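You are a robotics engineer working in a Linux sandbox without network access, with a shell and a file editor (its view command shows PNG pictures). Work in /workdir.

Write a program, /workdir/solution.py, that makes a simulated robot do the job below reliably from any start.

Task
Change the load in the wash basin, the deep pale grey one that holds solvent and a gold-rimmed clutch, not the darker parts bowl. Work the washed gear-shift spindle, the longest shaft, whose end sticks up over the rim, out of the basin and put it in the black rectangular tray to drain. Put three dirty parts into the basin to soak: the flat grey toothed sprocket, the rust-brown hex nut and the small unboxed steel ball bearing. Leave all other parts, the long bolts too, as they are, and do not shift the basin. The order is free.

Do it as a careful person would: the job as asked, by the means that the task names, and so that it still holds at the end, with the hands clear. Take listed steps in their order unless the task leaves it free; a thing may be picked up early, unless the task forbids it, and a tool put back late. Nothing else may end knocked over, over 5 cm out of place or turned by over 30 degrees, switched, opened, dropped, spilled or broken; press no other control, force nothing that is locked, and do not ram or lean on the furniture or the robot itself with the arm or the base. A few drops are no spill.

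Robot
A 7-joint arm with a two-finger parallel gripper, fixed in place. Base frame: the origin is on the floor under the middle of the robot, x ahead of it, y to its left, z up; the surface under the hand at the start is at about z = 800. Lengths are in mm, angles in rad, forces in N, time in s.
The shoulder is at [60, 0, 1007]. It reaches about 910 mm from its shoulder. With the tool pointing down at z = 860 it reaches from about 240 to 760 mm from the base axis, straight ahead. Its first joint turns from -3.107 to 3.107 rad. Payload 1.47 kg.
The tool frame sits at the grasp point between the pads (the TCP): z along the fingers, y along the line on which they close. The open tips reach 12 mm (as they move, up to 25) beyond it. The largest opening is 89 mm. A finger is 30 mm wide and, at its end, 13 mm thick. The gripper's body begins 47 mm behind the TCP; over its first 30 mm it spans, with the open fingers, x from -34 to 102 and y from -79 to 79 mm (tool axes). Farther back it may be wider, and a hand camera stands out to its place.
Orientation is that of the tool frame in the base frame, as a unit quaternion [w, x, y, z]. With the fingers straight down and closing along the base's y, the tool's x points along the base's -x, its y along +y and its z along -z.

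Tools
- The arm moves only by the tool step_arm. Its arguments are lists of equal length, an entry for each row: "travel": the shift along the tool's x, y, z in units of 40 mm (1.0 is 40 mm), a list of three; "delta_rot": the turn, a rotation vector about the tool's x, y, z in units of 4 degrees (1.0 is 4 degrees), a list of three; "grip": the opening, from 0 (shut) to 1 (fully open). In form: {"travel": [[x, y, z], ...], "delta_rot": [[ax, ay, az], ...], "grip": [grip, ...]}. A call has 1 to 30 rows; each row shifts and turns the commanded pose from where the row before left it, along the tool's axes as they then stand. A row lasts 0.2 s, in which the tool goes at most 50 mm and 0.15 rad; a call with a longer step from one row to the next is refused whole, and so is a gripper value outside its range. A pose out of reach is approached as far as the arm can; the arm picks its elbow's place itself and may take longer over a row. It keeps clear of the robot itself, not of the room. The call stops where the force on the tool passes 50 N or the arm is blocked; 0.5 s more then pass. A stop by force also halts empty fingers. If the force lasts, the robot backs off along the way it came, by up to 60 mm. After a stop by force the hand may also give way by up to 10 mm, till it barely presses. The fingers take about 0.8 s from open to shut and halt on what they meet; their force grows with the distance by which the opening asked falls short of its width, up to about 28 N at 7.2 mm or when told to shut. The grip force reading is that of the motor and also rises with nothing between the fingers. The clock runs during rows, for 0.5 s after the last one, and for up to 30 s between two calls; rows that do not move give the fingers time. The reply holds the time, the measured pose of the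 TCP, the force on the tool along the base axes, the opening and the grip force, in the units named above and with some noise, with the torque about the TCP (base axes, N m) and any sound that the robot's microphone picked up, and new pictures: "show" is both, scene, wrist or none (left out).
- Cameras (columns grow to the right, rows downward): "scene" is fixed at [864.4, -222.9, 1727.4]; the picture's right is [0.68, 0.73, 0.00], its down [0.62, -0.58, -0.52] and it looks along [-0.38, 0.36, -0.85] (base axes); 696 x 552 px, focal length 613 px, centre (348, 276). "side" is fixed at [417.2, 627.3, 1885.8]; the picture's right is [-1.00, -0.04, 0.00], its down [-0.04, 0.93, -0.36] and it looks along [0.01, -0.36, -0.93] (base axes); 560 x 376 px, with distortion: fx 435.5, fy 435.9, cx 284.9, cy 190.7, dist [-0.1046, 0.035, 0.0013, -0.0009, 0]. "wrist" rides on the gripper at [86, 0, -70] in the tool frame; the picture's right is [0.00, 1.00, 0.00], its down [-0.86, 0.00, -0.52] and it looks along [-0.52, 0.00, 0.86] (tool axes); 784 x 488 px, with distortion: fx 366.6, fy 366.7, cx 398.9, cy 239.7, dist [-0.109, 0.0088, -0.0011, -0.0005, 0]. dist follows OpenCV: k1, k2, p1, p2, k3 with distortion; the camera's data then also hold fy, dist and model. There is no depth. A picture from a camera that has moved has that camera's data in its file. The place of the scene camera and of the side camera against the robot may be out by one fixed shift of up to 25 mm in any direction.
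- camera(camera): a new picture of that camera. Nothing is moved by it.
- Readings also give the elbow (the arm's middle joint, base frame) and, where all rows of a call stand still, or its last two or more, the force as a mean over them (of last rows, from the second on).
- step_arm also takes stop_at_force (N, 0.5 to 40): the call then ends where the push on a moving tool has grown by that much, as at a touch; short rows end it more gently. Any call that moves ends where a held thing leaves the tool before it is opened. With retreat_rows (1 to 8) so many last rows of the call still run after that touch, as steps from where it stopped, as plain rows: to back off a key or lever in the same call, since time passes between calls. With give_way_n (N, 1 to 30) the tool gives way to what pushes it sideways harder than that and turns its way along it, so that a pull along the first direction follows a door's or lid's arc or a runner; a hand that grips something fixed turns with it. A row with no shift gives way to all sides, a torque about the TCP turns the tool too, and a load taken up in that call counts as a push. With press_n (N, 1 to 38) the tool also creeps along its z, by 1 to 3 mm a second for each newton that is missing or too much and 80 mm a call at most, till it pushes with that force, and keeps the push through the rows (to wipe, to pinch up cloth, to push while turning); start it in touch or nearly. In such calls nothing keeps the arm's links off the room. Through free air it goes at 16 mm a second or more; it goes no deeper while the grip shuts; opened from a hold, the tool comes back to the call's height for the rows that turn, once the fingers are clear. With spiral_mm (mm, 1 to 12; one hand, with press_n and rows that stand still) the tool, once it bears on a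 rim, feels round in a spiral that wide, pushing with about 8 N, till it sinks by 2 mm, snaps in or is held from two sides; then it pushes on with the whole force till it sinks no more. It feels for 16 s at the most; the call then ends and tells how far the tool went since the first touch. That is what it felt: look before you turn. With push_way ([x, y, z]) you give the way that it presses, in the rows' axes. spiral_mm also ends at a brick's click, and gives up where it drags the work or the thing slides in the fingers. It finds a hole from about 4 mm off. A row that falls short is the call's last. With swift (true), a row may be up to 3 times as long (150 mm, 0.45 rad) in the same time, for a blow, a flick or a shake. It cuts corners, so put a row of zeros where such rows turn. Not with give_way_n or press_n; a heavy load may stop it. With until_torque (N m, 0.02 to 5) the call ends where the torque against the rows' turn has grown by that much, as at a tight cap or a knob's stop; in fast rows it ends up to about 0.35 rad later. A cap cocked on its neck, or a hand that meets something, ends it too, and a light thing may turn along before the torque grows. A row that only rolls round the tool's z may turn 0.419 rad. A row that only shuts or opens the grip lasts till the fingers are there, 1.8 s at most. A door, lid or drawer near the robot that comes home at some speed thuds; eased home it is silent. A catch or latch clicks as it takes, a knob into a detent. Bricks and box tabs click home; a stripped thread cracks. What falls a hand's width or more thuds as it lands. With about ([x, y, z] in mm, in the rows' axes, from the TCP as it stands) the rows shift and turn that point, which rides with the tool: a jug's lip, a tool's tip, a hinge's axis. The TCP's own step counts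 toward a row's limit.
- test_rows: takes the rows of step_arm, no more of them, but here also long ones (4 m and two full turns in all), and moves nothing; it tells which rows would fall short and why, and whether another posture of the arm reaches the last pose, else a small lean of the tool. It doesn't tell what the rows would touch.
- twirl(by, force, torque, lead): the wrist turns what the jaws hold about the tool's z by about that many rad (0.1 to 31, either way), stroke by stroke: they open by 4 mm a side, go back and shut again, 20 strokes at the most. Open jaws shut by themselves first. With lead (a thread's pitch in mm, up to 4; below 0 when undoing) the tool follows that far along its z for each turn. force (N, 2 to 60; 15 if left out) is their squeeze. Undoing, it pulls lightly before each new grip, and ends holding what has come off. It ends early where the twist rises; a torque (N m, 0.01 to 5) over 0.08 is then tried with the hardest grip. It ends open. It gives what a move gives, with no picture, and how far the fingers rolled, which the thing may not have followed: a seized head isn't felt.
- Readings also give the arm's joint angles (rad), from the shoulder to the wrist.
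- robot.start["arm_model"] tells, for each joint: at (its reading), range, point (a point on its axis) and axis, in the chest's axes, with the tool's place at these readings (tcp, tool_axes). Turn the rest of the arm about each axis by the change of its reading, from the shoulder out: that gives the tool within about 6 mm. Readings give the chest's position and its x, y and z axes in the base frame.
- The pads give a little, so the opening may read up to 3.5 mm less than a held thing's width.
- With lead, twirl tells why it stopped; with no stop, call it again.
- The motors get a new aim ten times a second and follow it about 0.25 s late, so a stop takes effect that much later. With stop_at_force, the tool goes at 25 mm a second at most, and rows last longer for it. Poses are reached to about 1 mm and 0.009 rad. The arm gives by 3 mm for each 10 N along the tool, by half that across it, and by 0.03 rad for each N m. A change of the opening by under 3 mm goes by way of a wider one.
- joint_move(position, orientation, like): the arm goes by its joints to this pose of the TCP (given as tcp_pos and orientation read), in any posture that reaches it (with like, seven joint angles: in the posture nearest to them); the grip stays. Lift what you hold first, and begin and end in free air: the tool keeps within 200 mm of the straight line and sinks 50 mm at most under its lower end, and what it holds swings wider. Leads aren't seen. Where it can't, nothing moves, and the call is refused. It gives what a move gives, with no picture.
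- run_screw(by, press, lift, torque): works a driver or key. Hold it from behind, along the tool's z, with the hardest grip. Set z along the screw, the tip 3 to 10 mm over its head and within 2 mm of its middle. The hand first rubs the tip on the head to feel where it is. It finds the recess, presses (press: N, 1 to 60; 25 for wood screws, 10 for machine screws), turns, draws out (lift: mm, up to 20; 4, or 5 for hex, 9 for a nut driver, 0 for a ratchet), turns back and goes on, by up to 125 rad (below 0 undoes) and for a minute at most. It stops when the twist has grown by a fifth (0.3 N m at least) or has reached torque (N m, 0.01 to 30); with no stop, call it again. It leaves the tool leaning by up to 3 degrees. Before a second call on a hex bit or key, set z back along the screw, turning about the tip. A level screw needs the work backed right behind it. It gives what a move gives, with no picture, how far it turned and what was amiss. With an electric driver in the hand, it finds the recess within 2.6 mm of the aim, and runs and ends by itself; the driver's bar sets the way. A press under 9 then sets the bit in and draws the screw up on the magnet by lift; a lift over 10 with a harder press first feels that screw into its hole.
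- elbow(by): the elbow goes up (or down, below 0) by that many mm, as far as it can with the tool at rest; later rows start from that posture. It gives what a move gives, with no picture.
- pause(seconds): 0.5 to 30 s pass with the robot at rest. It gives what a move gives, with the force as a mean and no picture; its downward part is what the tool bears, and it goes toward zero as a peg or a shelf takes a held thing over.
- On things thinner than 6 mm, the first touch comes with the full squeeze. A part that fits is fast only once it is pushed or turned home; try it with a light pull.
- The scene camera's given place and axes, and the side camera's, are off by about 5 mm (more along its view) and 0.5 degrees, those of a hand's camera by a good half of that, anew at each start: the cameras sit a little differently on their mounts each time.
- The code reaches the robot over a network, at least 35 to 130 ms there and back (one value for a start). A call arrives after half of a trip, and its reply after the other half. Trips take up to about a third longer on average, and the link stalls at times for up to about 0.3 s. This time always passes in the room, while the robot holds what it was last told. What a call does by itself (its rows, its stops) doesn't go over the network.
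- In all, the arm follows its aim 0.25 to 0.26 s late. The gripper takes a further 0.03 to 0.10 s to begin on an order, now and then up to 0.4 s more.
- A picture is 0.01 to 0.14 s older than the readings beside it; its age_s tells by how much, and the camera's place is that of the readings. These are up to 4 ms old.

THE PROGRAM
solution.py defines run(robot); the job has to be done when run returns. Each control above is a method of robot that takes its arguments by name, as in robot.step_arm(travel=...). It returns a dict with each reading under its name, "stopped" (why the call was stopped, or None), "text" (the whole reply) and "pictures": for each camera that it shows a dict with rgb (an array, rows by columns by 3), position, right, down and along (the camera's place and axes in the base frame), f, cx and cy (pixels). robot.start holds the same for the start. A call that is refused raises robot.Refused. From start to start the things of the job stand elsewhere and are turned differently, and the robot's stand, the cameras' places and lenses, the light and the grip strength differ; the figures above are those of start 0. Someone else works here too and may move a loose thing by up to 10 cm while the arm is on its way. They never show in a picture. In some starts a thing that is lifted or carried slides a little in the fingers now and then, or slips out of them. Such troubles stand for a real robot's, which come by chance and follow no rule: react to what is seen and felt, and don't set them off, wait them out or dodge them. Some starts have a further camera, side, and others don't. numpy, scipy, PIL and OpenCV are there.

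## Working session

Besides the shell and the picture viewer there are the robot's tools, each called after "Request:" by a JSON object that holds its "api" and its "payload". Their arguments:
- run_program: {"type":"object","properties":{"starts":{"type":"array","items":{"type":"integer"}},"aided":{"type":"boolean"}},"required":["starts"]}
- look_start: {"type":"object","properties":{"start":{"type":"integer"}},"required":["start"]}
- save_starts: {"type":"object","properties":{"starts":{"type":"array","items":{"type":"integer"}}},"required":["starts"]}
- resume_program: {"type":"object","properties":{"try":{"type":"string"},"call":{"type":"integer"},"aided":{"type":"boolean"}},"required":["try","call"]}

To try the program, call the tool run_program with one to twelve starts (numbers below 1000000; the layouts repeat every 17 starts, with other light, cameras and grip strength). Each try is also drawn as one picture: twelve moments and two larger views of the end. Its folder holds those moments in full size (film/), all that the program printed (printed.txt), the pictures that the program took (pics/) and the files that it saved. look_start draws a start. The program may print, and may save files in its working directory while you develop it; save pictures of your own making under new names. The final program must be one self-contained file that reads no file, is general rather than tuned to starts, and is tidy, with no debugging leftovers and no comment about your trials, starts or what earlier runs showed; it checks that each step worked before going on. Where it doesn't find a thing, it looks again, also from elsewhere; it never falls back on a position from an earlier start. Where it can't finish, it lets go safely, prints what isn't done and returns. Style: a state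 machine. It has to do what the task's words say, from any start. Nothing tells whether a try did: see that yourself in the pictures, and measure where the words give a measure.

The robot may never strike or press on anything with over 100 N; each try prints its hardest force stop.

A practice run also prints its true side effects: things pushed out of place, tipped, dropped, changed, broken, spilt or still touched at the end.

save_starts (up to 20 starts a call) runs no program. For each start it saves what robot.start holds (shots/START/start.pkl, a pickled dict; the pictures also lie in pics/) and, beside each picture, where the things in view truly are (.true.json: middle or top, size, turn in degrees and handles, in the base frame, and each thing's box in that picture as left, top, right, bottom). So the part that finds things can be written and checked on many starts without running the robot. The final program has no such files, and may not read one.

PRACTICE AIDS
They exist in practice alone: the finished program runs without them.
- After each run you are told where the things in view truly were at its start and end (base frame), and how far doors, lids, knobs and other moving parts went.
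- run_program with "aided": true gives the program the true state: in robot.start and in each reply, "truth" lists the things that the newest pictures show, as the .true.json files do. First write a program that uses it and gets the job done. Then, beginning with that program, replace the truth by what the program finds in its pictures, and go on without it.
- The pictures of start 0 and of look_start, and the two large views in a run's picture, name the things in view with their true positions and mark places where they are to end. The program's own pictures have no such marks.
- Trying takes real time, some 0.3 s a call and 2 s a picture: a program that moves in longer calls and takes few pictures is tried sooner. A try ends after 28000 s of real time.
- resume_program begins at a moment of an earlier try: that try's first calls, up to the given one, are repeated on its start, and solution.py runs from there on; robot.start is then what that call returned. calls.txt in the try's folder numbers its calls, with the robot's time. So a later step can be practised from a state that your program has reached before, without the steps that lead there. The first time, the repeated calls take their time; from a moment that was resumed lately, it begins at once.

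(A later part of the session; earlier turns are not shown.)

```bash
cd /workdir/dev; cat src/e_plan.py src/f_arm.py
```

```text
# ---------------------------------------------------------------- planning

CARRY_LEVEL = BENCH + Basin.HEIGHT + 20
RELEASE_PLAY = 6.0
BEYOND_REACH = 12.0


def grid(*choices):
    """All combinations of some choices, as one array for each."""
    return (values.ravel() for values in np.meshgrid(*choices))


def bearing_of(vector):
    return np.degrees(np.arctan2(vector[..., 1], vector[..., 0]))


class Clutter:
    """The distance to low things that lie on a chart's surface."""
    HEIGHT = 14.0

    def __init__(self, chart, taken):
        self.chart, self.distance = chart, np.full(taken.shape, 50.0)
        if taken.any():
            self.distance = (ndimage.distance_transform_edt(~taken) - ndimage.distance_transform_edt(taken)) * chart.step

    def beside(self, points):
        return self.chart.at(self.distance, points, outside=50.0)

    def gap(self, points):
        height = points[..., 2] - self.chart.at(self.chart.places[..., 2], points, outside=BENCH)
        return np.maximum(self.beside(points), height - self.HEIGHT)


@dataclass
class Grasp:
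    """A pose of the hand round a part, and the least room on the way to it."""
    place: np.ndarray
    axes: np.ndarray
    room: float
    opening: float
    narrowest: float
    width: float
    may_stop_short: float
    feel_beyond: float


class Bench:
    """What is known of the work place, and the poses of the hand that suit it."""

    def __init__(self, shoulder):
        self.shoulder = shoulder
        self.basin = self.clutch = self.tray = None

    def outward(self, place):
        return bearing_of(place - self.shoulder)

    def in_reach(self, places):
        return [place for place in places if np.linalg.norm(place - self.shoulder) < 900]

    def twist(self, place, axes):
        """How far the camera's side of the hand is turned away from outward."""
        return (bearing_of(axes[..., 0]) - self.outward(place) + 180) % 360 - 180

    def strain(self, place, axes):
        """0 where the arm takes a pose with ease; it grows with each mm or degree beyond that."""
        along = axes[..., 2]
        wrist = place - 247 * along - self.shoulder
        height = dot(wrist, along)
        aside = np.linalg.norm(wrist - height[..., None] * along, axis=-1) - 76
        from_column = np.linalg.norm((wrist + self.shoulder)[..., :2], axis=-1)
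        nearest = np.clip(280 - wrist[..., 2] / 4, 228, 262)
        return (short_of(7, 649 - np.hypot(height, aside)) + short_of(nearest, from_column)
                + short_of(np.abs(self.twist(place, axes)), 125)
                + short_of(BENCH + 205, wrist[..., 2] + self.shoulder[2]))

    def basin_gap(self, points):
        return np.minimum(self.basin.gap(points), self.clutch.gap(points))

    def gap(self, points):
        """The distance to the basin, the clutch and the tray's walls."""
        return np.minimum(self.basin_gap(points), self.tray.wall_gap(points))

    def support(self, points):
        """The height of the surface under points: the tray's floor or the bench."""
        return np.where(self.tray.section(points)[0] < 8, self.tray.on_floor(points)[..., 2], BENCH)

    def chart(self, centre, half):
        """A chart that lies just over the surface."""
        chart = Chart(centre, half, 1.0)
        chart.places[..., 2] = self.support(chart.places) + 4
        return chart

    def things_round(self, centre, half, views, apart):
        """What the views show lying round a thing; apart gives the distance of places from the thing itself."""
        chart = self.chart(centre, half)
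        in_tray, distance = chart.places[..., 2] > BENCH + 4, apart(chart.places)
        return Clutter(chart, np.where(in_tray, tray_clutter(chart, views) & (distance > 6),
                                       bench_clutter(chart, views) & (distance > 3)))

    def open_side(self, target, eyes):
        """The turn of some eyes round a target at which walls and rims hide it least."""
        sides = np.arange(-180, 180, 15)
        sights = placed(unit(eyes), np.zeros(3), turned((self.outward(target) + sides)[:, None] * UP))
        gaps = self.gap(target + sights[..., None, :] * np.arange(10, 150, 5)[:, None])
        return sides[np.argmin(short_of(20, gaps).max(2).mean(1) + 0.01 * np.abs(sides))]

    def vantage(self, target, ahead, left, above):
        """The hand's pose that shows a target to its camera from an offset, or from as near it as the arm likes."""
        compass = self.outward(target)
        shift, tip = grid(np.arange(-200.0, 101, 10), np.arange(-14.0, 15, 2))
        eyes = target + (ahead + shift)[:, None] * heading(compass) + left * heading(compass + 90) + above * UP
        axes = tool_axes(compass, 23 - np.degrees(np.arctan2(ahead + shift, above)) + tip)
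        places = eyes - axes @ CAMERA_MOUNT
        places[:, 2] = np.maximum(places[:, 2], CARRY_LEVEL + 30)
        best = np.argmin(self.strain(places, axes) + 0.1 * np.abs(shift) + 0.1 * np.abs(tip))
        return places[best], axes[best]

    def crossing(self, start, goal, body):
        """Poses that swing a body (points in the tool frame) from over start to over goal, above all things."""
        ends = []
        for place, axes in (start, goal):
            outward, tilt = self.outward(place), Rotation.align_vectors([axes[:, 2]], [-UP])[0]
            twist = self.twist(place, tilt.inv().as_matrix() @ axes)
            ends.append([outward, level_distance(place, self.shoulder), place[2], outward + twist,
                         *tilt.as_rotvec(degrees=True)])
        poses = []
        for outward, radius, height, compass, *tilt in np.linspace(*ends, 5):
            axes = turned(tilt) @ tool_axes(compass, 0)
            height = max(height, CARRY_LEVEL - (body @ axes[2]).min())
            shifts = np.arange(-80.0, 41, 4)
            places = self.shoulder * [1, 1, 0] + (radius + shifts)[:, None] * heading(outward) + height * UP
            poses.append((places[np.argmin(self.strain(places, axes[None]) + 0.3 * np.abs(shifts))], axes))
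        return poses

    def way_up(self, place, axes, opening, load, girth):
        """Poses that take the hand and its load (points in the tool frame) up and clear of the basin."""
        hand, path, least = hand_shape(opening), [], np.inf
        for rise in (4, 6, 9, 12, 16, 20, 20, 25, 25, 25, 25):
            before = placed(load, place, axes)[:, 2]
            if path and before.min() - girth > CARRY_LEVEL:
                break

            def poses(rows):
                return place + rows[:, :3], turned(rows[:, 3:] / 3) @ axes

            def gaps(rows):
                return self.gap(placed(load, *poses(rows))) - girth, self.gap(placed(hand, *poses(rows))).min(1)

            def cost(rows):
                heights = placed(load, *poses(rows))[..., 2]
                of_load, of_hand = gaps(rows)
                return (0.03 * (short_of(10, of_load) ** 2).sum(1) + 0.1 * short_of(10, of_load.min(1)) ** 2
                        + 0.15 * short_of(9, of_hand) ** 2 + 2 * self.strain(*poses(rows))
                        + 3 * short_of(before.min() + rise, heights.min(1))
                        + 3 * short_of(rise / 3, (heights - before).min(1))
                        + 0.5 * (rows ** 2).sum(1) / rise)

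            row, _ = minimise(cost, [0, 0, rise, 0, 0, 0], [rise / 2] * 6, 10, 70)
            least = min(least, *(gap.min() for gap in gaps(row[None])))
            place, axes = (x[0] for x in poses(row[None]))
            path.append((place, axes))
        return path, least

    def spindle_grasp(self, spindle, opening, low_things):
        """The hand's pose round the collar or the bare shaft, and the least room on the way in."""
        hand, shaft = hand_shape(opening), spindle.axes[:, 0]
        arm = spindle.bones()[Spindle.BONES[:, 2] > 12]
        down = unit(np.cross(shaft, np.cross(shaft, UP)))
        forward = shaft * np.sign(shaft @ heading(self.outward(spindle.origin)) + 0.3)

        def poses(rows):
            along, depth, pitch, roll = rows.T
            straight_in = turned(roll[:, None] * shaft) @ down
            y = np.cross(straight_in, forward)
            z = unit(straight_in + np.tan(np.radians(pitch))[:, None] * forward)
            return spindle.origin + along[:, None] * shaft - depth[:, None] * z, np.stack([np.cross(y, z), y, z], -1)

        def room(rows):
            place, axes = poses(rows)
            points = placed(hand, place, axes)
            gaps = [self.gap(points - back * axes[:, None, :, 2]).min(1) for back in (0, 20, 50)]
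            fingers = points[:, hand[:, 2] > -45]
            gaps.append(np.min([np.linalg.norm(fingers - bone, axis=-1) for bone in arm], 0).min(1))
            gaps.append((points[..., 2] - self.support(points)).min(1) + 7)
            if low_things:
                gaps.append(low_things.gap(points).min(1) + 5)
            return np.min(gaps, 0)

        def cost(rows):
            along, depth, pitch, roll = rows.T
            place, axes = poses(rows)
            off_seat = np.minimum(short_of(113, along) + short_of(along, 128), short_of(np.abs(along - Spindle.COLLAR), 3))
            return (short_of(8, room(rows)) + self.strain(place, axes) + self.strain(place - 70 * axes[..., 2], axes)
                    + 0.15 * off_seat + 0.01 * np.abs(along - 113) + 0.25 * short_of(depth, 13) + short_of(12, depth)
                    + 0.03 * np.abs(pitch) + 0.01 * np.abs(roll))

        row, _ = explore(cost, [110, 12, -30, -45], [182, 20, 40, 45], 1250, 2)
        place, axes = (x[0] for x in poses(row[None]))
        return place, axes, room(row[None])[0] if self.strain(place, axes) < BEYOND_REACH else 0.0

    def tray_berth(self, held, opening, low_things):
        """The hand's pose that sets the held spindle (given in the tool frame) down on bare tray floor."""
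        hand, tray = hand_shape(opening), self.tray
        at_rest = np.vstack([segment((0, 0, 0), (Spindle.LENGTH, 0, 0), 8),
                             [(s, side, 0) for s in (148, 160, 170) for side in (-10, 14, 26, 38)]])

        def layout(rows):
            x, y, yaw, swing = rows.T
            level = tray.axes @ turned(yaw[:, None] * UP)
            height = (Spindle.ARM - 3) * np.cos(np.radians(swing))
            slope = np.degrees(np.arcsin(short_of(height, 9) / Spindle.COLLAR))
            axes = level @ Rotation.from_euler("YX", np.stack([-slope, 180 + swing], -1), degrees=True).as_matrix()
            end = tray.origin + np.stack([x, y, 0 * x], -1) @ tray.axes.T - Spindle.LENGTH / 2 * level[..., 0]
            sided = level * np.stack([1 + 0 * x, np.sign(np.sin(np.radians(swing))), 1 + 0 * x], -1)[:, None]
            tool = axes @ held.axes.T
            return placed(at_rest, end, sided), end + 11 * tray.axes[:, 2] - tool @ held.origin, tool

        def floor_cost(rows):
            prints = layout(rows)[0]
            room = np.minimum(low_things.beside(prints), -tray.section(prints)[0]) - Spindle.RADIUS
            return 2 * short_of(4, room.min(1)) + 0.3 * short_of(16, room.min(1)) + short_of(16, room).mean(1)

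        def cost(rows):
            _, place, axes = layout(rows)
            points = placed(hand, place, axes)
            room = np.min([tray.wall_gap(points), tray.section(points)[1] + 3, low_things.gap(points) + 3], 0).min(1)
            swing = np.abs(rows[:, 3])
            return (floor_cost(rows) + 2 * short_of(8, room) + self.strain(place, axes)
                    + 0.15 * short_of(55, swing) + short_of(25, swing) + 20 * short_of(0.8, -axes[:, 2, 2]))

        upright = np.degrees(np.arctan2(*held.axes[2, 1:]))
        tried = np.random.default_rng(0).uniform([-85, -70, 0, upright - 45], [85, 70, 360, upright + 45], (12000, 4))
        tried = tried[np.argsort(floor_cost(tried))[:250]]
        row, _ = min((minimise(cost, guess, [6, 6, 3, 6], 10, 70) for guess in tried[np.argsort(cost(tried))[:6]]),
                     key=lambda fit: fit[1])
        return tuple(x[0] for x in layout(row[None])[1:])

    def square_to(self, place, twist, lean):
        """Tool axes that are twisted and lean from square to the surface at a place; and its normal."""
        normal = self.tray.axes[:, 2] if self.support(place) > BENCH else UP
        return Rotation.align_vectors([normal], [UP])[0].as_matrix() @ tool_axes(self.outward(place) + twist, lean), normal

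    def roomiest(self, cost, hand, place, axes):
        """Among poses with their costs, the best once the room on the way in counts: its cost, index and room."""
        best = (np.inf, 0, 0.0)
        for rows in np.array_split(np.argsort(cost), len(cost) // 100 + 1):
            if cost[rows[0]] > best[0]:
                break
            points = placed(hand, place[rows], axes[rows])
            room = np.min([self.gap(points - back * axes[rows, None, :, 2]).min(1) for back in (0, 15, 40, 70)], 0)
            room *= self.strain(place[rows], axes[rows]) < BEYOND_REACH
            total = cost[rows] + 40 * (room < 1) + 2 * short_of(3, room) + 0.4 * short_of(8, room)
            best = min(best, *zip(total, rows, room))
        return best

    def part_grasp(self, part, centre, axis, low_things, failed):
        """The grasp across the part's rim, or else across its faces; None if there is no room for either."""
        grasp = self.rim_grasp(part, centre, axis, low_things, failed)
        if grasp.room < 2 and axis[2] < 0.7:
            grasp = max(grasp, self.face_grasp(part, centre, axis), key=lambda plan: plan.room)
        return grasp if grasp.room > 0.5 else None

    def rim_grasp(self, part, centre, axis, low_things, failed):
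        """The fingers on both ends of a level diameter, in other directions than those that have failed."""
        top = centre[2] + part.thickness / 2
        foot = centre * [1, 1, 0] + max(self.support(centre), top - part.thickness - 8) * UP
        leans = np.outer([3, 6, 10, 15, 20, 25, 30], [1, -1]).ravel()
        lean, twist, aside = grid([0, *leans], np.arange(-120, 121, 5), [0, -4, 4, -8, 8, -11, 11])
        axes, normal = self.square_to(foot, twist, lean)
        askew = np.abs(axes[..., 1] @ axis)
        lean, twist, aside, axes, askew = (values[askew < 0.2] for values in (lean, twist, aside, axes, askew))
        plans = []
        for play in (11, 7):
            opening = part.width + play
            place = foot - axes[..., 2] * tip_reach(opening) + axes[..., 0] * aside[:, None]
            lift = -((placed(finger_shape(opening), place, axes) - foot) @ normal).min(1)
            place += lift[:, None] * normal
            swept = np.array([(x, side * y, tip_reach(opening)) for x in range(-15, 16, 5) for side in (1, -1)
                              for y in np.linspace(part.width / 2 + 2, opening / 2 + 12, 4)])
            beside = low_things.beside(placed(swept, place, axes))
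            cost = (2 * short_of(3, beside).mean(1) + 0.3 * short_of(8, beside).mean(1)
                    + 0.5 * short_of(0, beside.min(1)) + self.strain(place, axes)
                    + 8 * lift / part.thickness + 5 * short_of(3, part.thickness - lift) + 0.01 * aside ** 2
                    + 8 * np.abs(axes[..., 1] @ (normal - UP)) + 30 * short_of(askew, 0.12)
                    + 0.004 * np.abs(twist) + 0.15 * (11 - play))
            for direction in failed:
                cost += 4 * (axes[..., 1] @ direction) ** 8
            total, best, room = self.roomiest(cost, hand_shape(opening), place, axes)
            plans.append((total, Grasp(place[best], axes[best], room, opening, part.narrowest, part.width,
                                       top - foot[2] - 3, 6.0)))
        return min(plans, key=lambda plan: plan[0])[1]

    def face_grasp(self, part, centre, axis):
        """The fingers on both faces of a part that stands on edge, reaching as deep over it as there is room."""
        opening = part.thickness + 16
        side, lean, upright, depth = grid([1, -1], np.arange(-30, 31, 10), [0, 0.3, 0.6], np.arange(8, 21, 2))
        y = side[:, None] * unit(axis - (upright * axis[2])[:, None] * UP)
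        z = np.einsum("nij,nj->ni", turned(lean[:, None] * y), unit(np.cross(y, np.cross(y, UP))))
        axes = np.stack([np.cross(y, z), y, z], -1)
        place = centre + (depth - part.width / 2)[:, None] * unit(z - (z @ axis)[:, None] * axis) - tip_reach(opening) * z
        cost = self.strain(place, axes) + 0.3 * (20 - depth) + 0.03 * np.abs(lean) + 4 * upright
        _, best, room = self.roomiest(cost, hand_shape(opening), place, axes)
        return Grasp(place[best], axes[best], room, opening, part.thickness - 3.5, part.thickness + 2, depth[best] - 6, 0.0)

    def open_way(self, points, length, low_things):
        """The direction along the surface in which some points gain the most room over a length."""
        axes, _ = self.square_to(points.mean(0), np.arange(0, 360, 15), 0)
        track = points[:, None] + axes[:, None, None, :, 0] * np.linspace(5, length, 8)[:, None]
        track = track.reshape(len(axes), -1, 3)
        room = np.minimum(self.gap(track), low_things.beside(track) + 8)
        return axes[np.argmax((room.clip(max=60) - 3 * short_of(8, room)).mean(1)), :, 0]

    def tip_pose(self, seats, low_things):
        """The pose that sets the shut finger tips on one of some places, the earlier the better; None without room."""
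        lean, twist, seat = grid([0, -10, 10, -20, 20, -30, 30], np.arange(-120, 121, 10), np.arange(len(seats)))
        axes, _ = self.square_to(seats[0], twist, lean)
        place = seats[seat] - tip_reach(0) * axes[..., 2]
        tips = placed(box_shell((-15, 15), (-12, 12), (0, 0), 8), seats[seat], axes)
        cost = (self.strain(place, axes) + 5 * seat / len(seats) + 0.3 * np.abs(lean) + 0.004 * np.abs(twist)
                + 3 * short_of(3, low_things.beside(tips)).mean(1))
        _, best, room = self.roomiest(cost, hand_shape(0), place, axes)
        return (place[best], axes[best]) if room > 1 else None

    def way_off(self, body, place, axes):
        """Poses that lift hand and part to carrying height: slanting inward where the bench ends, else
        straight up, or back along the fingers from under a rim."""
        points = placed(body, place, axes)
        rise = CARRY_LEVEL - points[:, 2].min()
        ways = [(15 * way, rise * way) for way in (UP, axes[:, 2] / axes[2, 2])]
        if np.linalg.norm(place[:2]) < 320:
            ways.insert(0, (15 * UP, rise * UP + (rise - 15) * heading(bearing_of(self.basin.origin - place))))
        low, high = max(ways, key=lambda way: min(self.gap(points + segment(*way, 8)[:, None]).min(), 6))
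        return [(place + shift, axes) for shift in (low / 3, low, high)]

    def landing_cost(self, part, chart, taken):
        """For each place over the basin's floor, how badly a part that is let go there would fall and lie."""
        radius = part.width / 2
        under_clutch = np.min([self.clutch.gap(chart.places + rise * UP) for rise in range(0, 70, 10)], 0) < 1
        from_wall = Basin.FLOOR_RADIUS - self.basin.radius_of(chart.places)
        loose = taken * ((from_wall > 4) & ~ndimage.binary_dilation(under_clutch, iterations=6))
        beneath = polar_kernel(chart, radius)[0] < radius
        thin = ndimage.binary_dilation((loose > 0.1) & (loose < 0.5), iterations=3)
        frail = Clutter(chart, patches(thin, 1300 / chart.step ** 2))
        lying = 30 * filtered(loose, beneath / beneath.sum()) + 0.6 * short_of(23, frail.distance).clip(max=14)
        for least, weight in ((0.5, 0.6), (0.1, 0.8)):
            room = Clutter(chart, patches(loose > least, 40)).distance - radius
            lying += weight * (np.minimum(short_of(2, room), 6) + 0.25 * short_of(14, room))
        slide = short_of(radius, from_wall)
        inward = unit((self.basin.origin - chart.places) * [1, 1, 0])
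        on_clutch = short_of(radius + 1, Clutter(chart, under_clutch).distance)
        return (chart.at(lying, chart.places + slide[..., None] * inward) + 0.2 * slide
                + 5 * short_of(0.4 * radius, from_wall) + 0.6 * on_clutch + 0.03 * on_clutch ** 2)

    def relief(self, chart):
        """How low a point may come over each place of a chart and still keep clear of basin and clutch."""
        levels = np.arange(0, 125, 1.5)
        gaps = np.array([self.basin_gap(chart.places + level * UP) for level in levels])
        return [BENCH + 1 + ((gaps < margin) * levels[:, None, None]).max(0) for margin in (0.5, 3, 5)]

    def soaking_path(self, part, load, opening, chart, taken):
        """The poses that lower a held part (load, in the tool frame) as near as can be to bare basin floor."""
        middle = load.mean(0)
        body = np.vstack([hand_shape(opening), load])
        body = body[body[:, 2] > -100]
        landing = self.landing_cost(part, chart, taken)
        around = Chart(self.basin.origin, 135, 1.5)
        reliefs = self.relief(around)
        upright = tool_axes(self.outward(self.basin.origin), 0)

        def poses(rows, relief):
            axes = turned(rows[:, 2:] * [1, 1, 0]) @ turned(rows[:, 4:] * UP) @ upright
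            place = self.basin.origin + np.insert(rows[:, :2], 2, 0, axis=1) - axes @ middle
            points = placed(body, place, axes)
            rise = (np.maximum(around.at(relief, points), BENCH + lowest) - points[..., 2]).max(1)
            return place + rise[:, None] * UP, axes

        def cost_over(relief):
            def cost(rows):
                place, axes = poses(rows, relief)
                spot = place + axes @ middle
                return (chart.at(landing, spot[None], 500.0)[0] + 0.16 * (spot[:, 2] - BENCH) + self.strain(place, axes)
                        + 0.002 * dot(rows[:, 2:4], rows[:, 2:4]) + 0.003 * np.abs(rows[:, 4]))
            return cost

        for lowest in (12, 45, 70, 110):
            fits = []
            for (spot, _), first in itertools.product(chart.peaks(-landing, 25, 4), (0, 2)):
                guess, span = np.r_[(spot - self.basin.origin)[:2], 0, -20, 0], np.array([12, 12, 35, 30, 100])
                row, misfit = explore(cost_over(reliefs[first]), guess - span, guess + span, 4000, 2)
                for relief in reliefs[first + 1:]:
                    row, misfit = minimise(cost_over(relief), row, [3, 3, 3, 3, 5], 10)
                fits.append((misfit, row))
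            _, row = min(fits, key=lambda fit: fit[0])
            release = tuple(x[0] for x in poses(row[None], reliefs[-1]))
            path, room = self.way_up(*release, opening, load, 0)
            if room > 2:
                break
        return path[::-1] + [release]


# ---------------------------------------------------------------- the arm

class Hindered(Exception):
    """A move that should have been free did not reach its end."""


class Slipped(Exception):
    """The held thing has left the fingers."""


class Arm:
    """Moves, grips and looks, in the base frame. A pose is a place and a matrix of axes."""

    def __init__(self, robot):
        self.robot, self.reading = robot, robot.start
        self.aim = self.pose
        self.asked_opening = FULL_OPENING
        self.holding = False
        self.camera_offset = np.zeros(3)

    @property
    def pose(self):
        w, x, y, z = self.reading["orientation"]
        return np.array(self.reading["tcp_pos"], float), Rotation.from_quat([x, y, z, w]).as_matrix()

    @property
    def opening(self):
        return self.reading["opening"]

    @property
    def joints(self):
        return self.reading["joint angles"]

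    @property
    def stopped(self):
        return self.reading["stopped"] or ""

    def check_hold(self):
        if self.holding and (self.opening < 3 or "left the tool" in self.stopped):
            self.holding = False
            raise Slipped

    def step(self, poses, **options):
        """One call with a row for each pose. The aim follows the robot's commanded pose."""
        rows = list(zip([self.aim] + poses, poses))
        self.reading = self.robot.step_arm(
            travel=[((goal - place) @ axes / 40).tolist() for (place, axes), (goal, _) in rows],
            delta_rot=[(turn_between(axes, goal) / 4).tolist() for (_, axes), (_, goal) in rows],
            grip=[self.asked_opening / FULL_OPENING] * len(rows), **options)
        if self.stopped or "out of reach" in self.reading["text"]:
            way = [pose for start, goal in rows for pose in between(start, goal, 12)]
            nearest = min(way, key=lambda pose: np.linalg.norm(pose[0] - self.pose[0]))
            self.aim = nearest if "as was asked" in self.stopped else self.pose
        else:
            self.aim = poses[-1]
        self.check_hold()

    def follow(self, poses, pace=35.0, guard=None):
        """Goes through poses by pace mm a row. With a guard (N), tells whether a touch ended the move."""
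        way = []
        for start, goal in zip([self.aim] + poses, poses):
            length, turn = np.linalg.norm(goal[0] - start[0]), np.linalg.norm(turn_between(start[1], goal[1]))
            way += between(start, goal, int(max(length / pace, turn / min(7, pace / 3))) + 1)
        for first in range(0, len(way), 30):
            self.step(way[first:first + 30], **({"stop_at_force": guard} if guard else {}))
            if guard and "force" in self.stopped:
                return True
            if self.stopped or "out of reach" in self.reading["text"]:
                raise Hindered
        return False

    def shift(self, by, pace=35.0, guard=None):
        place, axes = self.aim
        return self.follow([(place + by, axes)], pace, guard)

    def wipe(self, by, force):
        """Slides the finger tips along while they press with a force (N)."""
        place, axes = self.aim
        self.step(between(self.aim, (place + by, axes), int(np.linalg.norm(by) / 3) + 1), press_n=force)
        self.aim = self.pose

    def roll_back(self):
        """Turns the last joint to the middle of its range."""
        place, axes = self.aim
        self.follow([(place, axes @ turned([0, 0, -np.degrees(self.joints[6])]))])

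    def settle(self, pose, rolls=None):
        """Takes up a pose in free air exactly, in a posture like the present one or with the given rolling joints."""
        x, y, z, w = Rotation.from_matrix(pose[1]).as_quat().tolist()
        like = list(self.joints)
        if rolls is not None:
            like[::2] = np.radians(rolls).tolist()
        try:
            self.reading = self.robot.joint_move(position=pose[0].tolist(), orientation=[w, x, y, z], like=like)
        except self.robot.Refused:
            return
        self.aim = self.pose if self.stopped else pose
        self.check_hold()

    def open(self, opening):
        self.asked_opening, self.holding = opening, False
        self.step([self.aim])

    def grip(self, narrowest, widest):
        """Shuts the fingers, but no further than needed to find a thing of such a width; tells whether they hold one."""
        for opening in (max(narrowest - 4, 0.0), 0.0):
            self.open(opening)
            if not narrowest < self.opening < widest:
                return False
        self.holding = True
        return True

    def shot(self):
        return self.robot.camera(camera="wrist")["pictures"]["wrist"], *self.pose

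    def look(self):
        return wrist_view(*self.shot(), self.opening, self.camera_offset)
```

```bash
cd /workdir/dev; cat src/g_job.py; cat f3.py; cat tail.py
```

```text
# ---------------------------------------------------------------- the job

SPINDLE = "spindle"
ATTEMPTS = 12
NOTHING = np.zeros((0, 3))
BASIN_EYES = np.array([(-45, 85, 300), (-60, -10, 310), (-10, -90, 300)])
SPINDLE_EYES = np.array([(-50, 120, 300), (-130, 0, 290), (-50, -120, 300), (60, 0, 310)])
TRAY_EYES = np.array([(-60, 70, 360), (60, 0, 360), (-60, -70, 360)])
PART_EYES = np.array([(70, 50, 230), (70, -50, 230)])
FALLEN_PART_EYES = np.array([(-10, -140, 220), (-70, 0, 230), (-10, 140, 220), (150, 0, 220)])


class State(Enum):
    SURVEY = auto()
    FIND_TRAY = auto()
    FIND_BASIN = auto()
    CHOOSE = auto()
    FIND_SPINDLE = auto()
    GRASP_SPINDLE = auto()
    DRAG_SPINDLE = auto()
    LIFT_SPINDLE = auto()
    LAY_SPINDLE = auto()
    CHECK_SPINDLE = auto()
    SEARCH_SPINDLE = auto()
    FIND_PART = auto()
    FIND_FALLEN_PART = auto()
    GRASP_PART = auto()
    DRAG_PART = auto()
    CARRY_PART = auto()
    RELEASE_PART = auto()
    CHECK_PART = auto()
    SEARCH_PART = auto()
    RECOVER = auto()
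    GIVE_UP = auto()
    FINISH = auto()
    END = auto()


class Job:
    """The state machine. Each state is the method of its name, which returns the next state."""

    def __init__(self, robot):
        self.arm = Arm(robot)
        self.bench = Bench(np.add(robot.start["chest position"], robot.start["arm_model"]["point"][1]))
        self.waiting, self.done, self.soaking = [SPINDLE, *PARTS], [], {}
        self.visits, self.surveys = Counter(), 0
        self.overviews, self.before_grasp, self.leads, self.spots = [], [], [], []
        self.basins = self.trays = self.basin_views = self.tray_views = self.part_views = None
        self.near = self.spindle = self.centre = self.axis = self.things = None
        self.failed_grips, self.confirmed = [], False
        self.grasp = self.load = self.way_in = self.way_on = self.berth = None

    def run(self):
        state = State.SURVEY
        while state is not State.END:
            self.visits[state] += 1
            if self.visits[state] > ATTEMPTS:
                state = State.GIVE_UP
            try:
                state = getattr(self, state.name.lower())()
            except Slipped:
                state = self.after_slip()
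            except (Hindered, self.arm.robot.Refused):
                state = State.END if state is State.FINISH else State.RECOVER
        for item in (SPINDLE, *PARTS):
            if item not in self.done:
                print("Not done: the spindle is not in the tray." if item is SPINDLE
                      else f"Not done: the {item.name} is not in the basin.")

    @property
    def item(self):
        return self.waiting[0]

    def next_item(self, done):
        item = self.waiting.pop(0)
        if done:
            self.done.append(item)
        self.visits.clear()
        self.failed_grips, self.before_grasp, self.leads, self.spots, self.near = [], [], [], [], None

    # ------------------------------------------------------------ shared moves

    def go(self, pose, load=NOTHING, pace=35.0, guard=None):
        """Up, across and down to a pose; with a guard (N), a touch on the way down is a hindrance."""
        arm = self.arm
        up, *across = self.bench.crossing(arm.aim, pose, np.vstack([hand_shape(arm.opening), load]))
        if abs(arm.joints[2]) > 0.6:
            arm.follow([up], pace)
            self.settle_upright(up)
        arm.follow([up, *across] + ([] if guard else [pose]), pace)
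        if guard and arm.follow([pose], 5, guard):
            raise Hindered

    def settle_upright(self, pose):
        self.arm.settle(pose, [self.bench.outward(pose[0]), 0, 0, -self.bench.twist(*pose)])

    def go_to_look(self, pose):
        self.arm.asked_opening = FULL_OPENING
        self.go(pose)
        self.settle_upright(pose)

    def look_from(self, pose):
        self.go_to_look(pose)
        return self.arm.look()

    def look_round(self, target, eyes, state, side=0.0):
        """Poses round a target, turned to a side, each with its view; they move on with each visit to a state."""
        side += (0, 25, -25)[(self.visits[state] - 1) % 3]
        poses = [self.bench.vantage(target, *eye) for eye in eyes @ turned(side * UP).T]
        return [(pose, self.look_from(pose)) for pose in poses]

    def look_again(self, seen):
        return [(pose, self.look_from(pose)) for pose, _ in seen]

    def changes_near(self, place, seen):
        """Those of some earlier views that are nearest to a place, taken anew and showing only what has changed."""
        nearest = sorted(seen, key=lambda pair: level_distance(pair[1].eye, place))
        return [self.look_from(pose).where_changed(earlier) for pose, earlier in nearest[:5]]

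    def measure_tray(self):
        """Takes the tray's views anew and fits it to them, since it rocks with its load; tells whether it is still there."""
        self.tray_views = self.look_again(self.tray_views)
        tray, score = self.bench.tray.refit(views_of(self.tray_views))
        if score > 0.3:
            self.bench.tray = tray
        return score > 0.3

    def hover(self, pose, opening):
        """Brings the fingers in line with a grasp, and gives the view from there."""
        place, axes = pose
        self.way_in = [(place - 70 * axes[:, 2], axes), pose]
        self.arm.asked_opening = opening
        self.go(self.way_in[0], guard=5)
        self.arm.settle(self.way_in[0])
        return self.arm.look()

    def back_off(self, opening):
        """Lets go, and draws the fingers back and up."""
        self.arm.open(opening)
        self.arm.shift(20 * UP - 40 * self.arm.aim[1][:, 2], 10)

    def drag(self, pose, shift, force):
        """Sets the shut finger tips down on a thing, if there is a pose for that, and slides it along under them."""
        if pose is None:
            return
        arm, (place, axes) = self.arm, pose
        self.hover(pose, 0.0)
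        if not arm.follow([(place - 10 * axes[:, 2], axes)], 5, guard=3):
            if arm.follow([(place + 10 * axes[:, 2], axes)], 1.5, guard=2.5):
                arm.wipe(shift, force)
        arm.shift(-60 * axes[:, 2], 15)

    def put_back(self):
        """Sets what is held down where it was picked up."""
        arm = self.arm
        if level_distance(arm.aim[0], self.way_in[-1][0]) > 60:
            self.go(self.way_in[0], self.load, 20)
        arm.follow([pose for pose in self.way_in[:-1] if pose[0][2] < arm.aim[0][2]] + self.way_in[-1:], 4, guard=4)
        self.back_off(min(arm.opening + 12, FULL_OPENING))

    # ------------------------------------------------------------ getting to know the bench

    def survey(self):
        """Looks over the whole bench, from other places each time."""
        bench, turn = self.bench, (0, 14, -14)[self.surveys % 3]
        self.surveys += 1
        poses = [bench.vantage(bench.shoulder * [1, 1, 0] + radius * heading(compass + turn) + BENCH * UP, ahead, 0, above)
                 for radius, ahead, above, compasses in ((380, 20, 430, (-40, 0, 40)), (750, -65, 480, (28, 0, -28)))
                 for compass in compasses]
        if not self.overviews:
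            self.arm.roll_back()
        shots = []
        for pose in poses:
            self.go_to_look(pose)
            shots.append(self.arm.shot())
        self.arm.camera_offset = camera_offset(shots)
        views = [wrist_view(*shot, FULL_OPENING, self.arm.camera_offset) for shot in shots]
        self.overviews = list(zip(poses, views))
        self.basins, self.trays = basin_candidates(views)[:3], tray_candidates(views)
        return State.FIND_TRAY

    def find_tray(self):
        for guess in self.trays:
            self.tray_views = self.look_round(guess.origin, TRAY_EYES, State.FIND_TRAY)
            tray, score = guess.refit(views_of(self.tray_views), 4)
            if score > 0.3:
                self.bench.tray = tray
                return State.FIND_BASIN
        return State.SURVEY

    def find_basin(self):
        for guess in self.basins:
            self.basin_views = self.look_round(guess.origin, BASIN_EYES, State.FIND_BASIN)
            basin, score = guess.refit(views_of(self.basin_views))
            clutch = find_clutch(views_of(self.basin_views), basin) if score > 0.2 else None
            if clutch:
                self.bench.basin, self.bench.clutch, self.basins = basin, clutch, [basin]
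                return State.CHOOSE
        return State.SURVEY

    def choose(self):
        """Takes up the first thing that is still to do."""
        bench = self.bench
        if not self.waiting:
            return State.FINISH
        if bench.clutch is None:
            return State.SURVEY
        if self.item is SPINDLE:
            self.leads.append(bench.basin.origin)
            return State.FIND_SPINDLE
        self.leads = bench.in_reach(part_leads(self.item, views_of(self.overviews + self.tray_views), bench.basin))
        return State.FIND_PART

    # ------------------------------------------------------------ the spindle

    def find_spindle(self):
        """Looks closely at each place where the spindle may lie; away from its first place it must show clearly."""
        bench = self.bench
        while self.leads:
            lead = self.leads.pop(0) * [1, 1, 0] + BENCH * UP
            if self.spindle is None and self.visits[State.FIND_SPINDLE] == 1:
                views = views_of(self.basin_views)
            elif bench.basin.encloses(lead):
                views = views_of(self.look_round(lead + 70 * UP, SPINDLE_EYES, State.FIND_SPINDLE))
                bench.clutch = find_clutch(views, bench.basin) or bench.clutch
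            else:
                side = bench.open_side(lead + 10 * UP, SPINDLE_EYES)
                views = views_of(self.look_round(lead, SPINDLE_EYES, State.FIND_SPINDLE, side))
            spindle = find_spindle([view.without(*bench.tray.walls()) for view in views], lead, 130, bench.support,
                                   0.34 if self.near is None else 0.4)
            if spindle is None:
                continue
            if bench.tray.holds(spindle.bones()):
                self.next_item(done=True)
                return State.FIND_BASIN
            self.spindle, self.leads = spindle, [spindle.point(Spindle.LENGTH / 2)]
            self.things = bench.things_round(self.leads[0], 170, views, lambda places: spindle.gap(places) - 3)
            return State.GRASP_SPINDLE
        return State.SEARCH_SPINDLE

    def grasp_spindle(self):
        arm, bench, spindle = self.arm, self.bench, self.spindle
        place, axes, room = bench.spindle_grasp(spindle, 30, self.things)
        if room < 1:
            return State.DRAG_SPINDLE
        held = Spindle((spindle.origin - place) @ axes, axes.T @ spindle.axes)
        self.load = held.bones()
        self.way_on, _ = bench.way_up(place, axes, 17, self.load, Spindle.RADIUS + 1)
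        chart = bench.chart(bench.tray.origin, 200)
        self.berth = bench.tray_berth(held, 34, Clutter(chart, tray_clutter(chart, views_of(self.tray_views))))
        if not spindle.shown_by(self.hover((place, axes), 30)):
            return State.FIND_SPINDLE
        if arm.follow(self.way_in[1:], 4, guard=4):
            arm.shift(-1.5 * axes[:, 2], 2)
        if np.linalg.norm(arm.pose[0] - place) < 6 and arm.grip(9, 21):
            self.way_in = self.way_on[::-1] + [arm.aim]
            return State.LIFT_SPINDLE
        arm.open(30)
        arm.follow(self.way_in[:1], 10)
        return State.FIND_SPINDLE

    def drag_spindle(self):
        """Draws a spindle that lies on the bench, too near a wall for the fingers, into the open."""
        bench, spindle = self.bench, self.spindle
        way = bench.open_way(spindle.bones(), 50, self.things)
        seats = np.array([spindle.point(along) + aside * way + Spindle.RADIUS * UP
                          for along in (120, 100, 205, 80, 60, 40) for aside in (0, 8)])
        if seats[:, 2].max() < BENCH + 50 and not bench.basin.encloses(seats).any():
            self.drag(bench.tip_pose(seats, self.things), 50 * way, 8)
        return State.FIND_SPINDLE

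    def lift_spindle(self):
        """Works the spindle out between the clutch and the wall, giving way to what it meets."""
        arm, way = self.arm, self.way_on
        for _ in range(4):
            if not arm.follow(way, 4, guard=6):
                return State.LAY_SPINDLE
            height = arm.aim[0][2]
            aside = 3 * unit(np.multiply(arm.reading["wrist_force"], [1, 1, 0]))
            arm.shift(aside - 2 * UP, 2)
            way = [(place + aside, axes) for place, axes in way if place[2] > height] or way[-1:]
        self.put_back()
        return State.FIND_SPINDLE

    def lay_spindle(self):
        arm, (place, axes) = self.arm, self.berth
        sagging = self.load @ turned([0, -25 * np.sign(self.load[0, 0]), 0]).T
        arm.follow(self.bench.crossing(arm.aim, self.berth, np.vstack([self.load, sagging])), 20)
        arm.settle(arm.aim)
        if not self.bench.tray.shown_by(arm.look()):
            self.put_back()
            return State.SURVEY
        if not arm.follow([(place + 12 * UP, axes)], 5, guard=6):
            arm.follow([(place - 25 * UP, axes)], 2.5, guard=2)
        self.near, self.leads = place, [place]
        self.back_off(34)
        return State.CHECK_SPINDLE

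    def check_spindle(self):
        tray = self.bench.tray
        changes = [self.look_from(pose).where_changed(earlier) for pose, earlier in self.tray_views]
        spindle = find_spindle(changes, tray.origin, 220, self.bench.support, 0.34)
        if spindle is None:
            return State.FIND_SPINDLE
        if not tray.holds(spindle.bones()):
            self.leads = [spindle.point(Spindle.LENGTH / 2)]
            return State.FIND_SPINDLE
        self.next_item(done=True)
        return State.FIND_BASIN

    def search_spindle(self):
        """Looks for the spindle in the basin, and wherever the bench has changed."""
        basin = self.bench.basin
        near = basin.origin if self.near is None else self.near
        leads = spindle_leads(self.changes_near(near, self.overviews), basin, near)
        self.leads = [basin.origin, *self.bench.in_reach(leads)]
        return State.FIND_SPINDLE

    # ------------------------------------------------------------ the dirty parts

    def look_at_part(self, lead, eyes, state):
        """Views round a place, from its open side; and the surface there."""
        bench = self.bench
        foot = lead * [1, 1, 0] + bench.support(lead) * UP
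        top = foot + self.item.thickness * UP
        self.part_views = self.look_round(top, eyes, state, bench.open_side(top, eyes))
        return views_of(self.part_views), foot

    def note_part(self, centre, axis):
        """Notes how the part lies and what lies round it, and tells how to get hold of it."""
        if self.near is None or np.linalg.norm(centre - self.near) > 15:
            self.failed_grips = []
        self.centre, self.axis, self.near, self.leads = centre, axis, centre, [centre]
        self.things = self.bench.things_round(centre, 75, views_of(self.part_views),
                                              lambda places: level_distance(places, centre) - self.item.width / 2)
        return State.GRASP_PART if len(self.failed_grips) < 2 else State.DRAG_PART

    def find_part(self):
        """Looks closely at each place where the part may lie flat."""
        part, bench = self.item, self.bench
        while self.leads:
            lead = self.leads.pop(0)
            if (self.near is None or bench.support(lead) > BENCH) and not self.measure_tray():
                return State.SURVEY
            views, foot = self.look_at_part(lead, PART_EYES, State.FIND_PART)
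            score, top = locate_part(part, views, foot + part.thickness * UP, 35 if self.near is None else 110)
            centre = top - part.thickness / 2 * UP
            moved = np.inf if self.near is None else np.linalg.norm(centre - self.near)
            if score > (part.plausible if moved < 250 else part.convincing) and not bench.basin.encloses(centre):
                self.confirmed = moved < 3
                state = self.note_part(centre, UP)
                return state if level_distance(centre, foot) < 35 else State.FIND_PART
        return State.FIND_FALLEN_PART if self.spots and part.rim else State.SEARCH_PART

    def find_fallen_part(self):
        """Looks from four sides at each spot where the part may stand on edge or lean on something."""
        while self.spots:
            views, foot = self.look_at_part(self.spots.pop(0), FALLEN_PART_EYES, State.FIND_FALLEN_PART)
            score, centre, axis = fallen_part(self.item, views, foot, 22)
            if score > 0.21 and not self.bench.basin.encloses(centre):
                self.spots, self.confirmed = [centre], True
                return self.note_part(centre, axis)
        return State.SEARCH_PART

    def grasp_part(self):
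        arm, bench, part, centre = self.arm, self.bench, self.item, self.centre
        grasp = self.grasp = bench.part_grasp(part, centre, self.axis, self.things, self.failed_grips)
        if grasp is None:
            return State.DRAG_PART
        place, axes, top = grasp.place, grasp.axes, centre + part.summit(self.axis)
        self.before_grasp = self.part_views + self.tray_views + self.basin_views
        give = (tip_reach(grasp.opening) - tip_reach(grasp.width)) * axes[:, 2]
        self.load = (centre + part.shape(self.axis) - place - give) @ axes
        floor = Chart(bench.basin.origin + 10 * UP, 100, 1.0)
        taken = basin_floor(floor, views_of(self.basin_views), self.soaking)
        self.way_on = bench.soaking_path(part, self.load, grasp.width + RELEASE_PLAY, floor, taken)
        score, seen = sightings(part, self.hover((place, axes), grasp.opening), top, 25, 0.5)[0]
        if not self.confirmed and (score < 0.6 * part.plausible or np.linalg.norm(seen - top) > 4):
            return State.FIND_PART
        self.failed_grips.append(axes[:, 1])
        if not arm.follow([(place - 7 * axes[:, 2], axes)], 5, guard=3):
            arm.follow([(place + grasp.feel_beyond * axes[:, 2], axes)], 1.5, guard=2.5)
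        if arm.pose[0][2] - place[2] < grasp.may_stop_short:
            arm.shift(give, 5)
            if arm.grip(grasp.narrowest, grasp.width + 3):
                self.way_in[-1], self.failed_grips = arm.aim, []
                return State.CARRY_PART
            arm.open(grasp.opening)
        arm.follow(self.way_in[:1], 15)
        return State.FIND_PART

    def drag_part(self):
        """Draws a part that the fingers cannot get round into the open."""
        bench, part = self.bench, self.item
        way = bench.open_way(self.centre[None], 35 + part.width / 2, self.things)
        seats = self.centre + part.summit(self.axis) + np.linspace(0, part.width / 2 + 8, 7)[:, None] * way
        self.drag(bench.tip_pose(seats, self.things), 35 * way, 4)
        self.failed_grips = []
        return State.FIND_PART

    def carry_part(self):
        arm, bench = self.arm, self.bench
        arm.follow(bench.way_off(np.vstack([hand_shape(arm.opening), self.load]), *arm.aim), 25)
        self.go(self.way_on[0], self.load, 25)
        arm.settle(self.way_on[0])
        if bench.basin.shown_by(arm.look()):
            return State.RELEASE_PART
        self.put_back()
        return State.SURVEY

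    def release_part(self):
        arm, way = self.arm, self.way_on
        if arm.follow(way[1:], 5, guard=3):
            arm.shift(3 * UP, 3)
        self.near, self.leads = arm.aim[0], []
        arm.open(self.grasp.width + RELEASE_PLAY)
        arm.follow([pose for pose in way[:0:-1] if pose[0][2] > self.near[2] + 2] + way[:1], 10)
        return State.CHECK_PART

    def check_part(self):
        """Whether something of the part's size is new on the basin's floor."""
        basin, earlier = self.bench.basin, self.basin_views
        self.basin_views = self.look_again(earlier)
        place, change = newcomer(self.item, basin, views_of(self.basin_views), views_of(earlier))
        if change > 0.12:
            if basin.encloses(place) and place[2] < BENCH + 45:
                self.soaking[self.item] = place
                self.next_item(done=True)
                return State.CHOOSE
            self.leads.insert(0, place)
        return State.FIND_PART

    def search_part(self):
        """Looks for the part where things have changed since the grasp, or since the survey; else surveys anew."""
        bench, turn = self.bench, self.visits[State.SEARCH_PART] % 3
        if self.near is None or turn == 0:
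            return State.SURVEY
        changes = self.changes_near(self.near, self.before_grasp if turn == 1 and self.before_grasp else self.overviews)
        self.leads = bench.in_reach(part_leads(self.item, changes, bench.basin))
        self.spots = bench.in_reach(changed_spots(self.item, changes, bench.basin, self.near))
        return State.FIND_PART

    # ------------------------------------------------------------ setbacks and the end

    def after_slip(self):
        self.near = self.arm.pose[0]
        if self.item is SPINDLE:
            basin = self.bench.basin
            self.leads = [basin.origin if basin.radius_of(self.near) < Basin.RIM else self.near]
            return State.FIND_SPINDLE
        self.leads, self.spots = [self.near + np.clip(self.centre - self.near, -40, 40)], []
        del self.visits[State.SEARCH_PART]
        return State.CHECK_PART if self.bench.basin.radius_of(self.near) < 200 else State.FIND_PART

    def recover(self):
        """Gets the hand free and empty after a hindered move."""
        if self.arm.holding:
            self.put_back()
        else:
            self.arm.shift(-20 * self.arm.aim[1][:, 2], 5, guard=10)
        return State.FIND_PART if self.leads and self.item is not SPINDLE else State.CHOOSE

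    def give_up(self):
        """Sets down whatever is held and goes on to the next thing."""
        if self.bench.clutch is None:
            return State.FINISH
        self.next_item(done=False)
        if self.arm.holding:
            with contextlib.suppress(Hindered, Slipped):
                self.arm.shift((BENCH - self.arm.aim[0][2]) * UP, 4, guard=3)
            self.back_off(min(self.arm.opening + 12, FULL_OPENING))
        return State.FIND_BASIN if self.waiting else State.FINISH

    def finish(self):
        self.go_to_look(self.bench.vantage(self.bench.shoulder * [1, 1, 0] + [400, 0, BENCH], 0, 0, 430))
        return State.END


def views_of(seen):
    return [view for _, view in seen]


def run(robot):
    Job(robot).run()
import zlib
_done = set()
def FAULT(s, k):
    key = zlib.crc32(str(s.start['tcp_pos'] + s.start['joint angles'] + s.start['wrist_force']).encode())
    rnd = np.random.default_rng([key, len(_done), 1])
    state, item = _NOW
    n = len(k['grip'])
    if item in _done or k['grip'][0] > 0 or n < 5: return None
    early = rnd.uniform() < 0.4
    if state == 'LAY_SPINDLE' and n > 11:
        _done.add(item); return int(n * rnd.uniform(0.35, 0.8))
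    if state == 'CARRY_PART' and (early or n > 11):
        _done.add(item); return max(1, int(n * rnd.uniform(0.05, 0.75))) if n > 11 else n - 3

_init = Job.__init__
def _only(self, robot):
    _init(self, robot); self.waiting = [SPINDLE]; self.done = list(PARTS)
Job.__init__ = _only


# ======================================================= DEV ONLY
import pickle, time, traceback
np.set_printoptions(precision=2, suppress=True, linewidth=220)
_NOW = ['', '']
def log(*a):
    with open('log.txt', 'a') as f: print(*a, file=f)
_truth = {}
def _wrap(name):
    f = globals()[name]
    def g(*a, **k):
        t0 = time.process_time(); r = f(*a, **k)
        extra = getattr(g, 'score', '')
        log(f'    {name}', [round(time.process_time() - t0, 1)], str(r).replace('\n', '')[:330], extra); return r
    globals()[name] = g
for _n in ('camera_offset', 'find_spindle', 'locate_part', 'part_leads', 'find_clutch', 'newcomer', 'spindle_leads', 'changed_spots', 'fallen_part'): _wrap(_n)
def _wrapm(cls, name, show):
    f = getattr(cls, name)
    def g(self, *a, **k):
        t0 = time.process_time(); r = f(self, *a, **k); log(f'    {name}', [round(time.process_time() - t0, 1)], *show(self, r)); return r
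    setattr(cls, name, g)
_step = Arm.step
def _s(self, poses, **k):
    try: _step(self, poses, **k)
    finally:
        if 'stop_at_force' in k or len(poses) < 3: log('          err', self.pose[0] - self.aim[0], turn_between(self.aim[1], self.pose[1]))
Arm.step = _s
_wrapm(Basin, 'refit', lambda s, r: (s.origin, r[0].origin, round(r[1], 2)))
_wrapm(Tray, 'refit', lambda s, r: (s.origin, r[0].origin, r[0].axes[:, 2], round(r[1], 2)))
_wrapm(Bench, 'spindle_grasp', lambda s, r: (r[0], r[1][:, 2], r[2]))
_wrapm(Bench, 'tray_berth', lambda s, r: (r[0], r[1][:, 2]))
for _c in (Basin, Tray, Spindle): _wrapm(_c, 'shown_by', lambda s, r: (type(s).__name__, r))
for _g in ('rim_grasp', 'face_grasp'): _wrapm(Bench, _g, lambda s, r: (r.opening, r.place, r.axes[:, 2], r.axes[:, 1], round(r.room, 1), round(r.may_stop_short, 1)))
_wrapm(Bench, 'open_way', lambda s, r: (r,)); _wrapm(Bench, 'tip_pose', lambda s, r: (r and (r[0], r[1][:, 2], r[1][:, 1]),))
_wrapm(Bench, 'way_off', lambda s, r: (r[-1][0] - r[0][0],))
_wrapm(Bench, 'soaking_path', lambda s, r: (repr(r[-1][0] + 24 * r[-1][1][:, 2] - s.basin.origin), r[-1][1][:, 2], len(r)))
for _t in State:
    if _t is not State.END:
        def _mk(f, n):
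            def g(self):
                _NOW[:] = [n, getattr(self.waiting[0], 'name', 'spindle') if self.waiting else '']
                log(n, self.arm.reading['t'], getattr(self.waiting[0], 'name', 'spindle') if self.waiting else ''); return f(self)
            return g
        setattr(Job, _t.name.lower(), _mk(getattr(Job, _t.name.lower()), _t.name))
class _Robot:
    def __init__(s, r): s.r = r; s.start = r.start; s.Refused = r.Refused; s.last = r.start; s.n = 0; s.calls = 0
    def rep(s, w, l):
        s.last = l; s.calls += 1
        x = [q for q in l['text'].split('\n') if not q.startswith(('t:', 'tcp', 'orie', 'wrist', 'ft_', 'open', 'finger', 'joint', 'elbow', 'chest', 'stop', 'truth'))]
        log('      .', s.calls, w, l['t'], l['tcp_pos'], 'F', l['wrist_force'], 'op', l['opening'], 'j3', l['joint angles'][2], (l['stopped'] or '')[:70], *x); return l
    def step_arm(s, **k):
        cut = FAULT(s, k) if 'FAULT' in globals() else None
        if cut is not None:
            z = [[0, 0, 0]]
            n = min(cut + 3, len(k['grip'])); cut = n - 3
            s.r.step_arm(travel=k['travel'][:n], delta_rot=k['delta_rot'][:n], grip=[0] * cut + [min(1, (s.last['opening'] + 8) / 89)] * 3)
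            l = dict(s.r.step_arm(travel=z, delta_rot=z, grip=[0])); l['stopped'] = 'INJECTED the held thing left the tool'; s.calls += 1
            return s.rep('fault', l)
        return s.rep(f"step{len(k['grip'])}" + (f"g{k['stop_at_force']}" if 'stop_at_force' in k else ''), s.r.step_arm(**k))
    def joint_move(s, **k):
        try: l = s.rep('jm', s.r.joint_move(**k)); log('          err', np.subtract(l['tcp_pos'], k['position']), l['joint angles']); return l
        except s.Refused as e: log('REFUSED', e); raise
    def camera(s, **k):
        r = s.r.camera(**k); s.calls += 1
        pickle.dump((r, s.last), open(f'{s.n:03d}_wrist.pkl', 'wb')); log('      pic', s.n); s.n += 1
        for t in r.get('truth', []):
            if t['name'] in ('gear-shift spindle', 'drain tray', 'front sprocket', 'wash basin', 'rusty nut', 'worn ball bearing') and np.abs(np.subtract(_truth.get(t['name'], 0), t['centre'])).max() > 1.5:
                _truth[t['name']] = t['centre']; log('        TRUE', t['name'], t['centre'], t['yaw'], t['tilt'])
        return r
def run(robot):
    try: Job(_Robot(robot)).run()
    except Exception: log(traceback.format_exc()); print(traceback.format_exc())
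```

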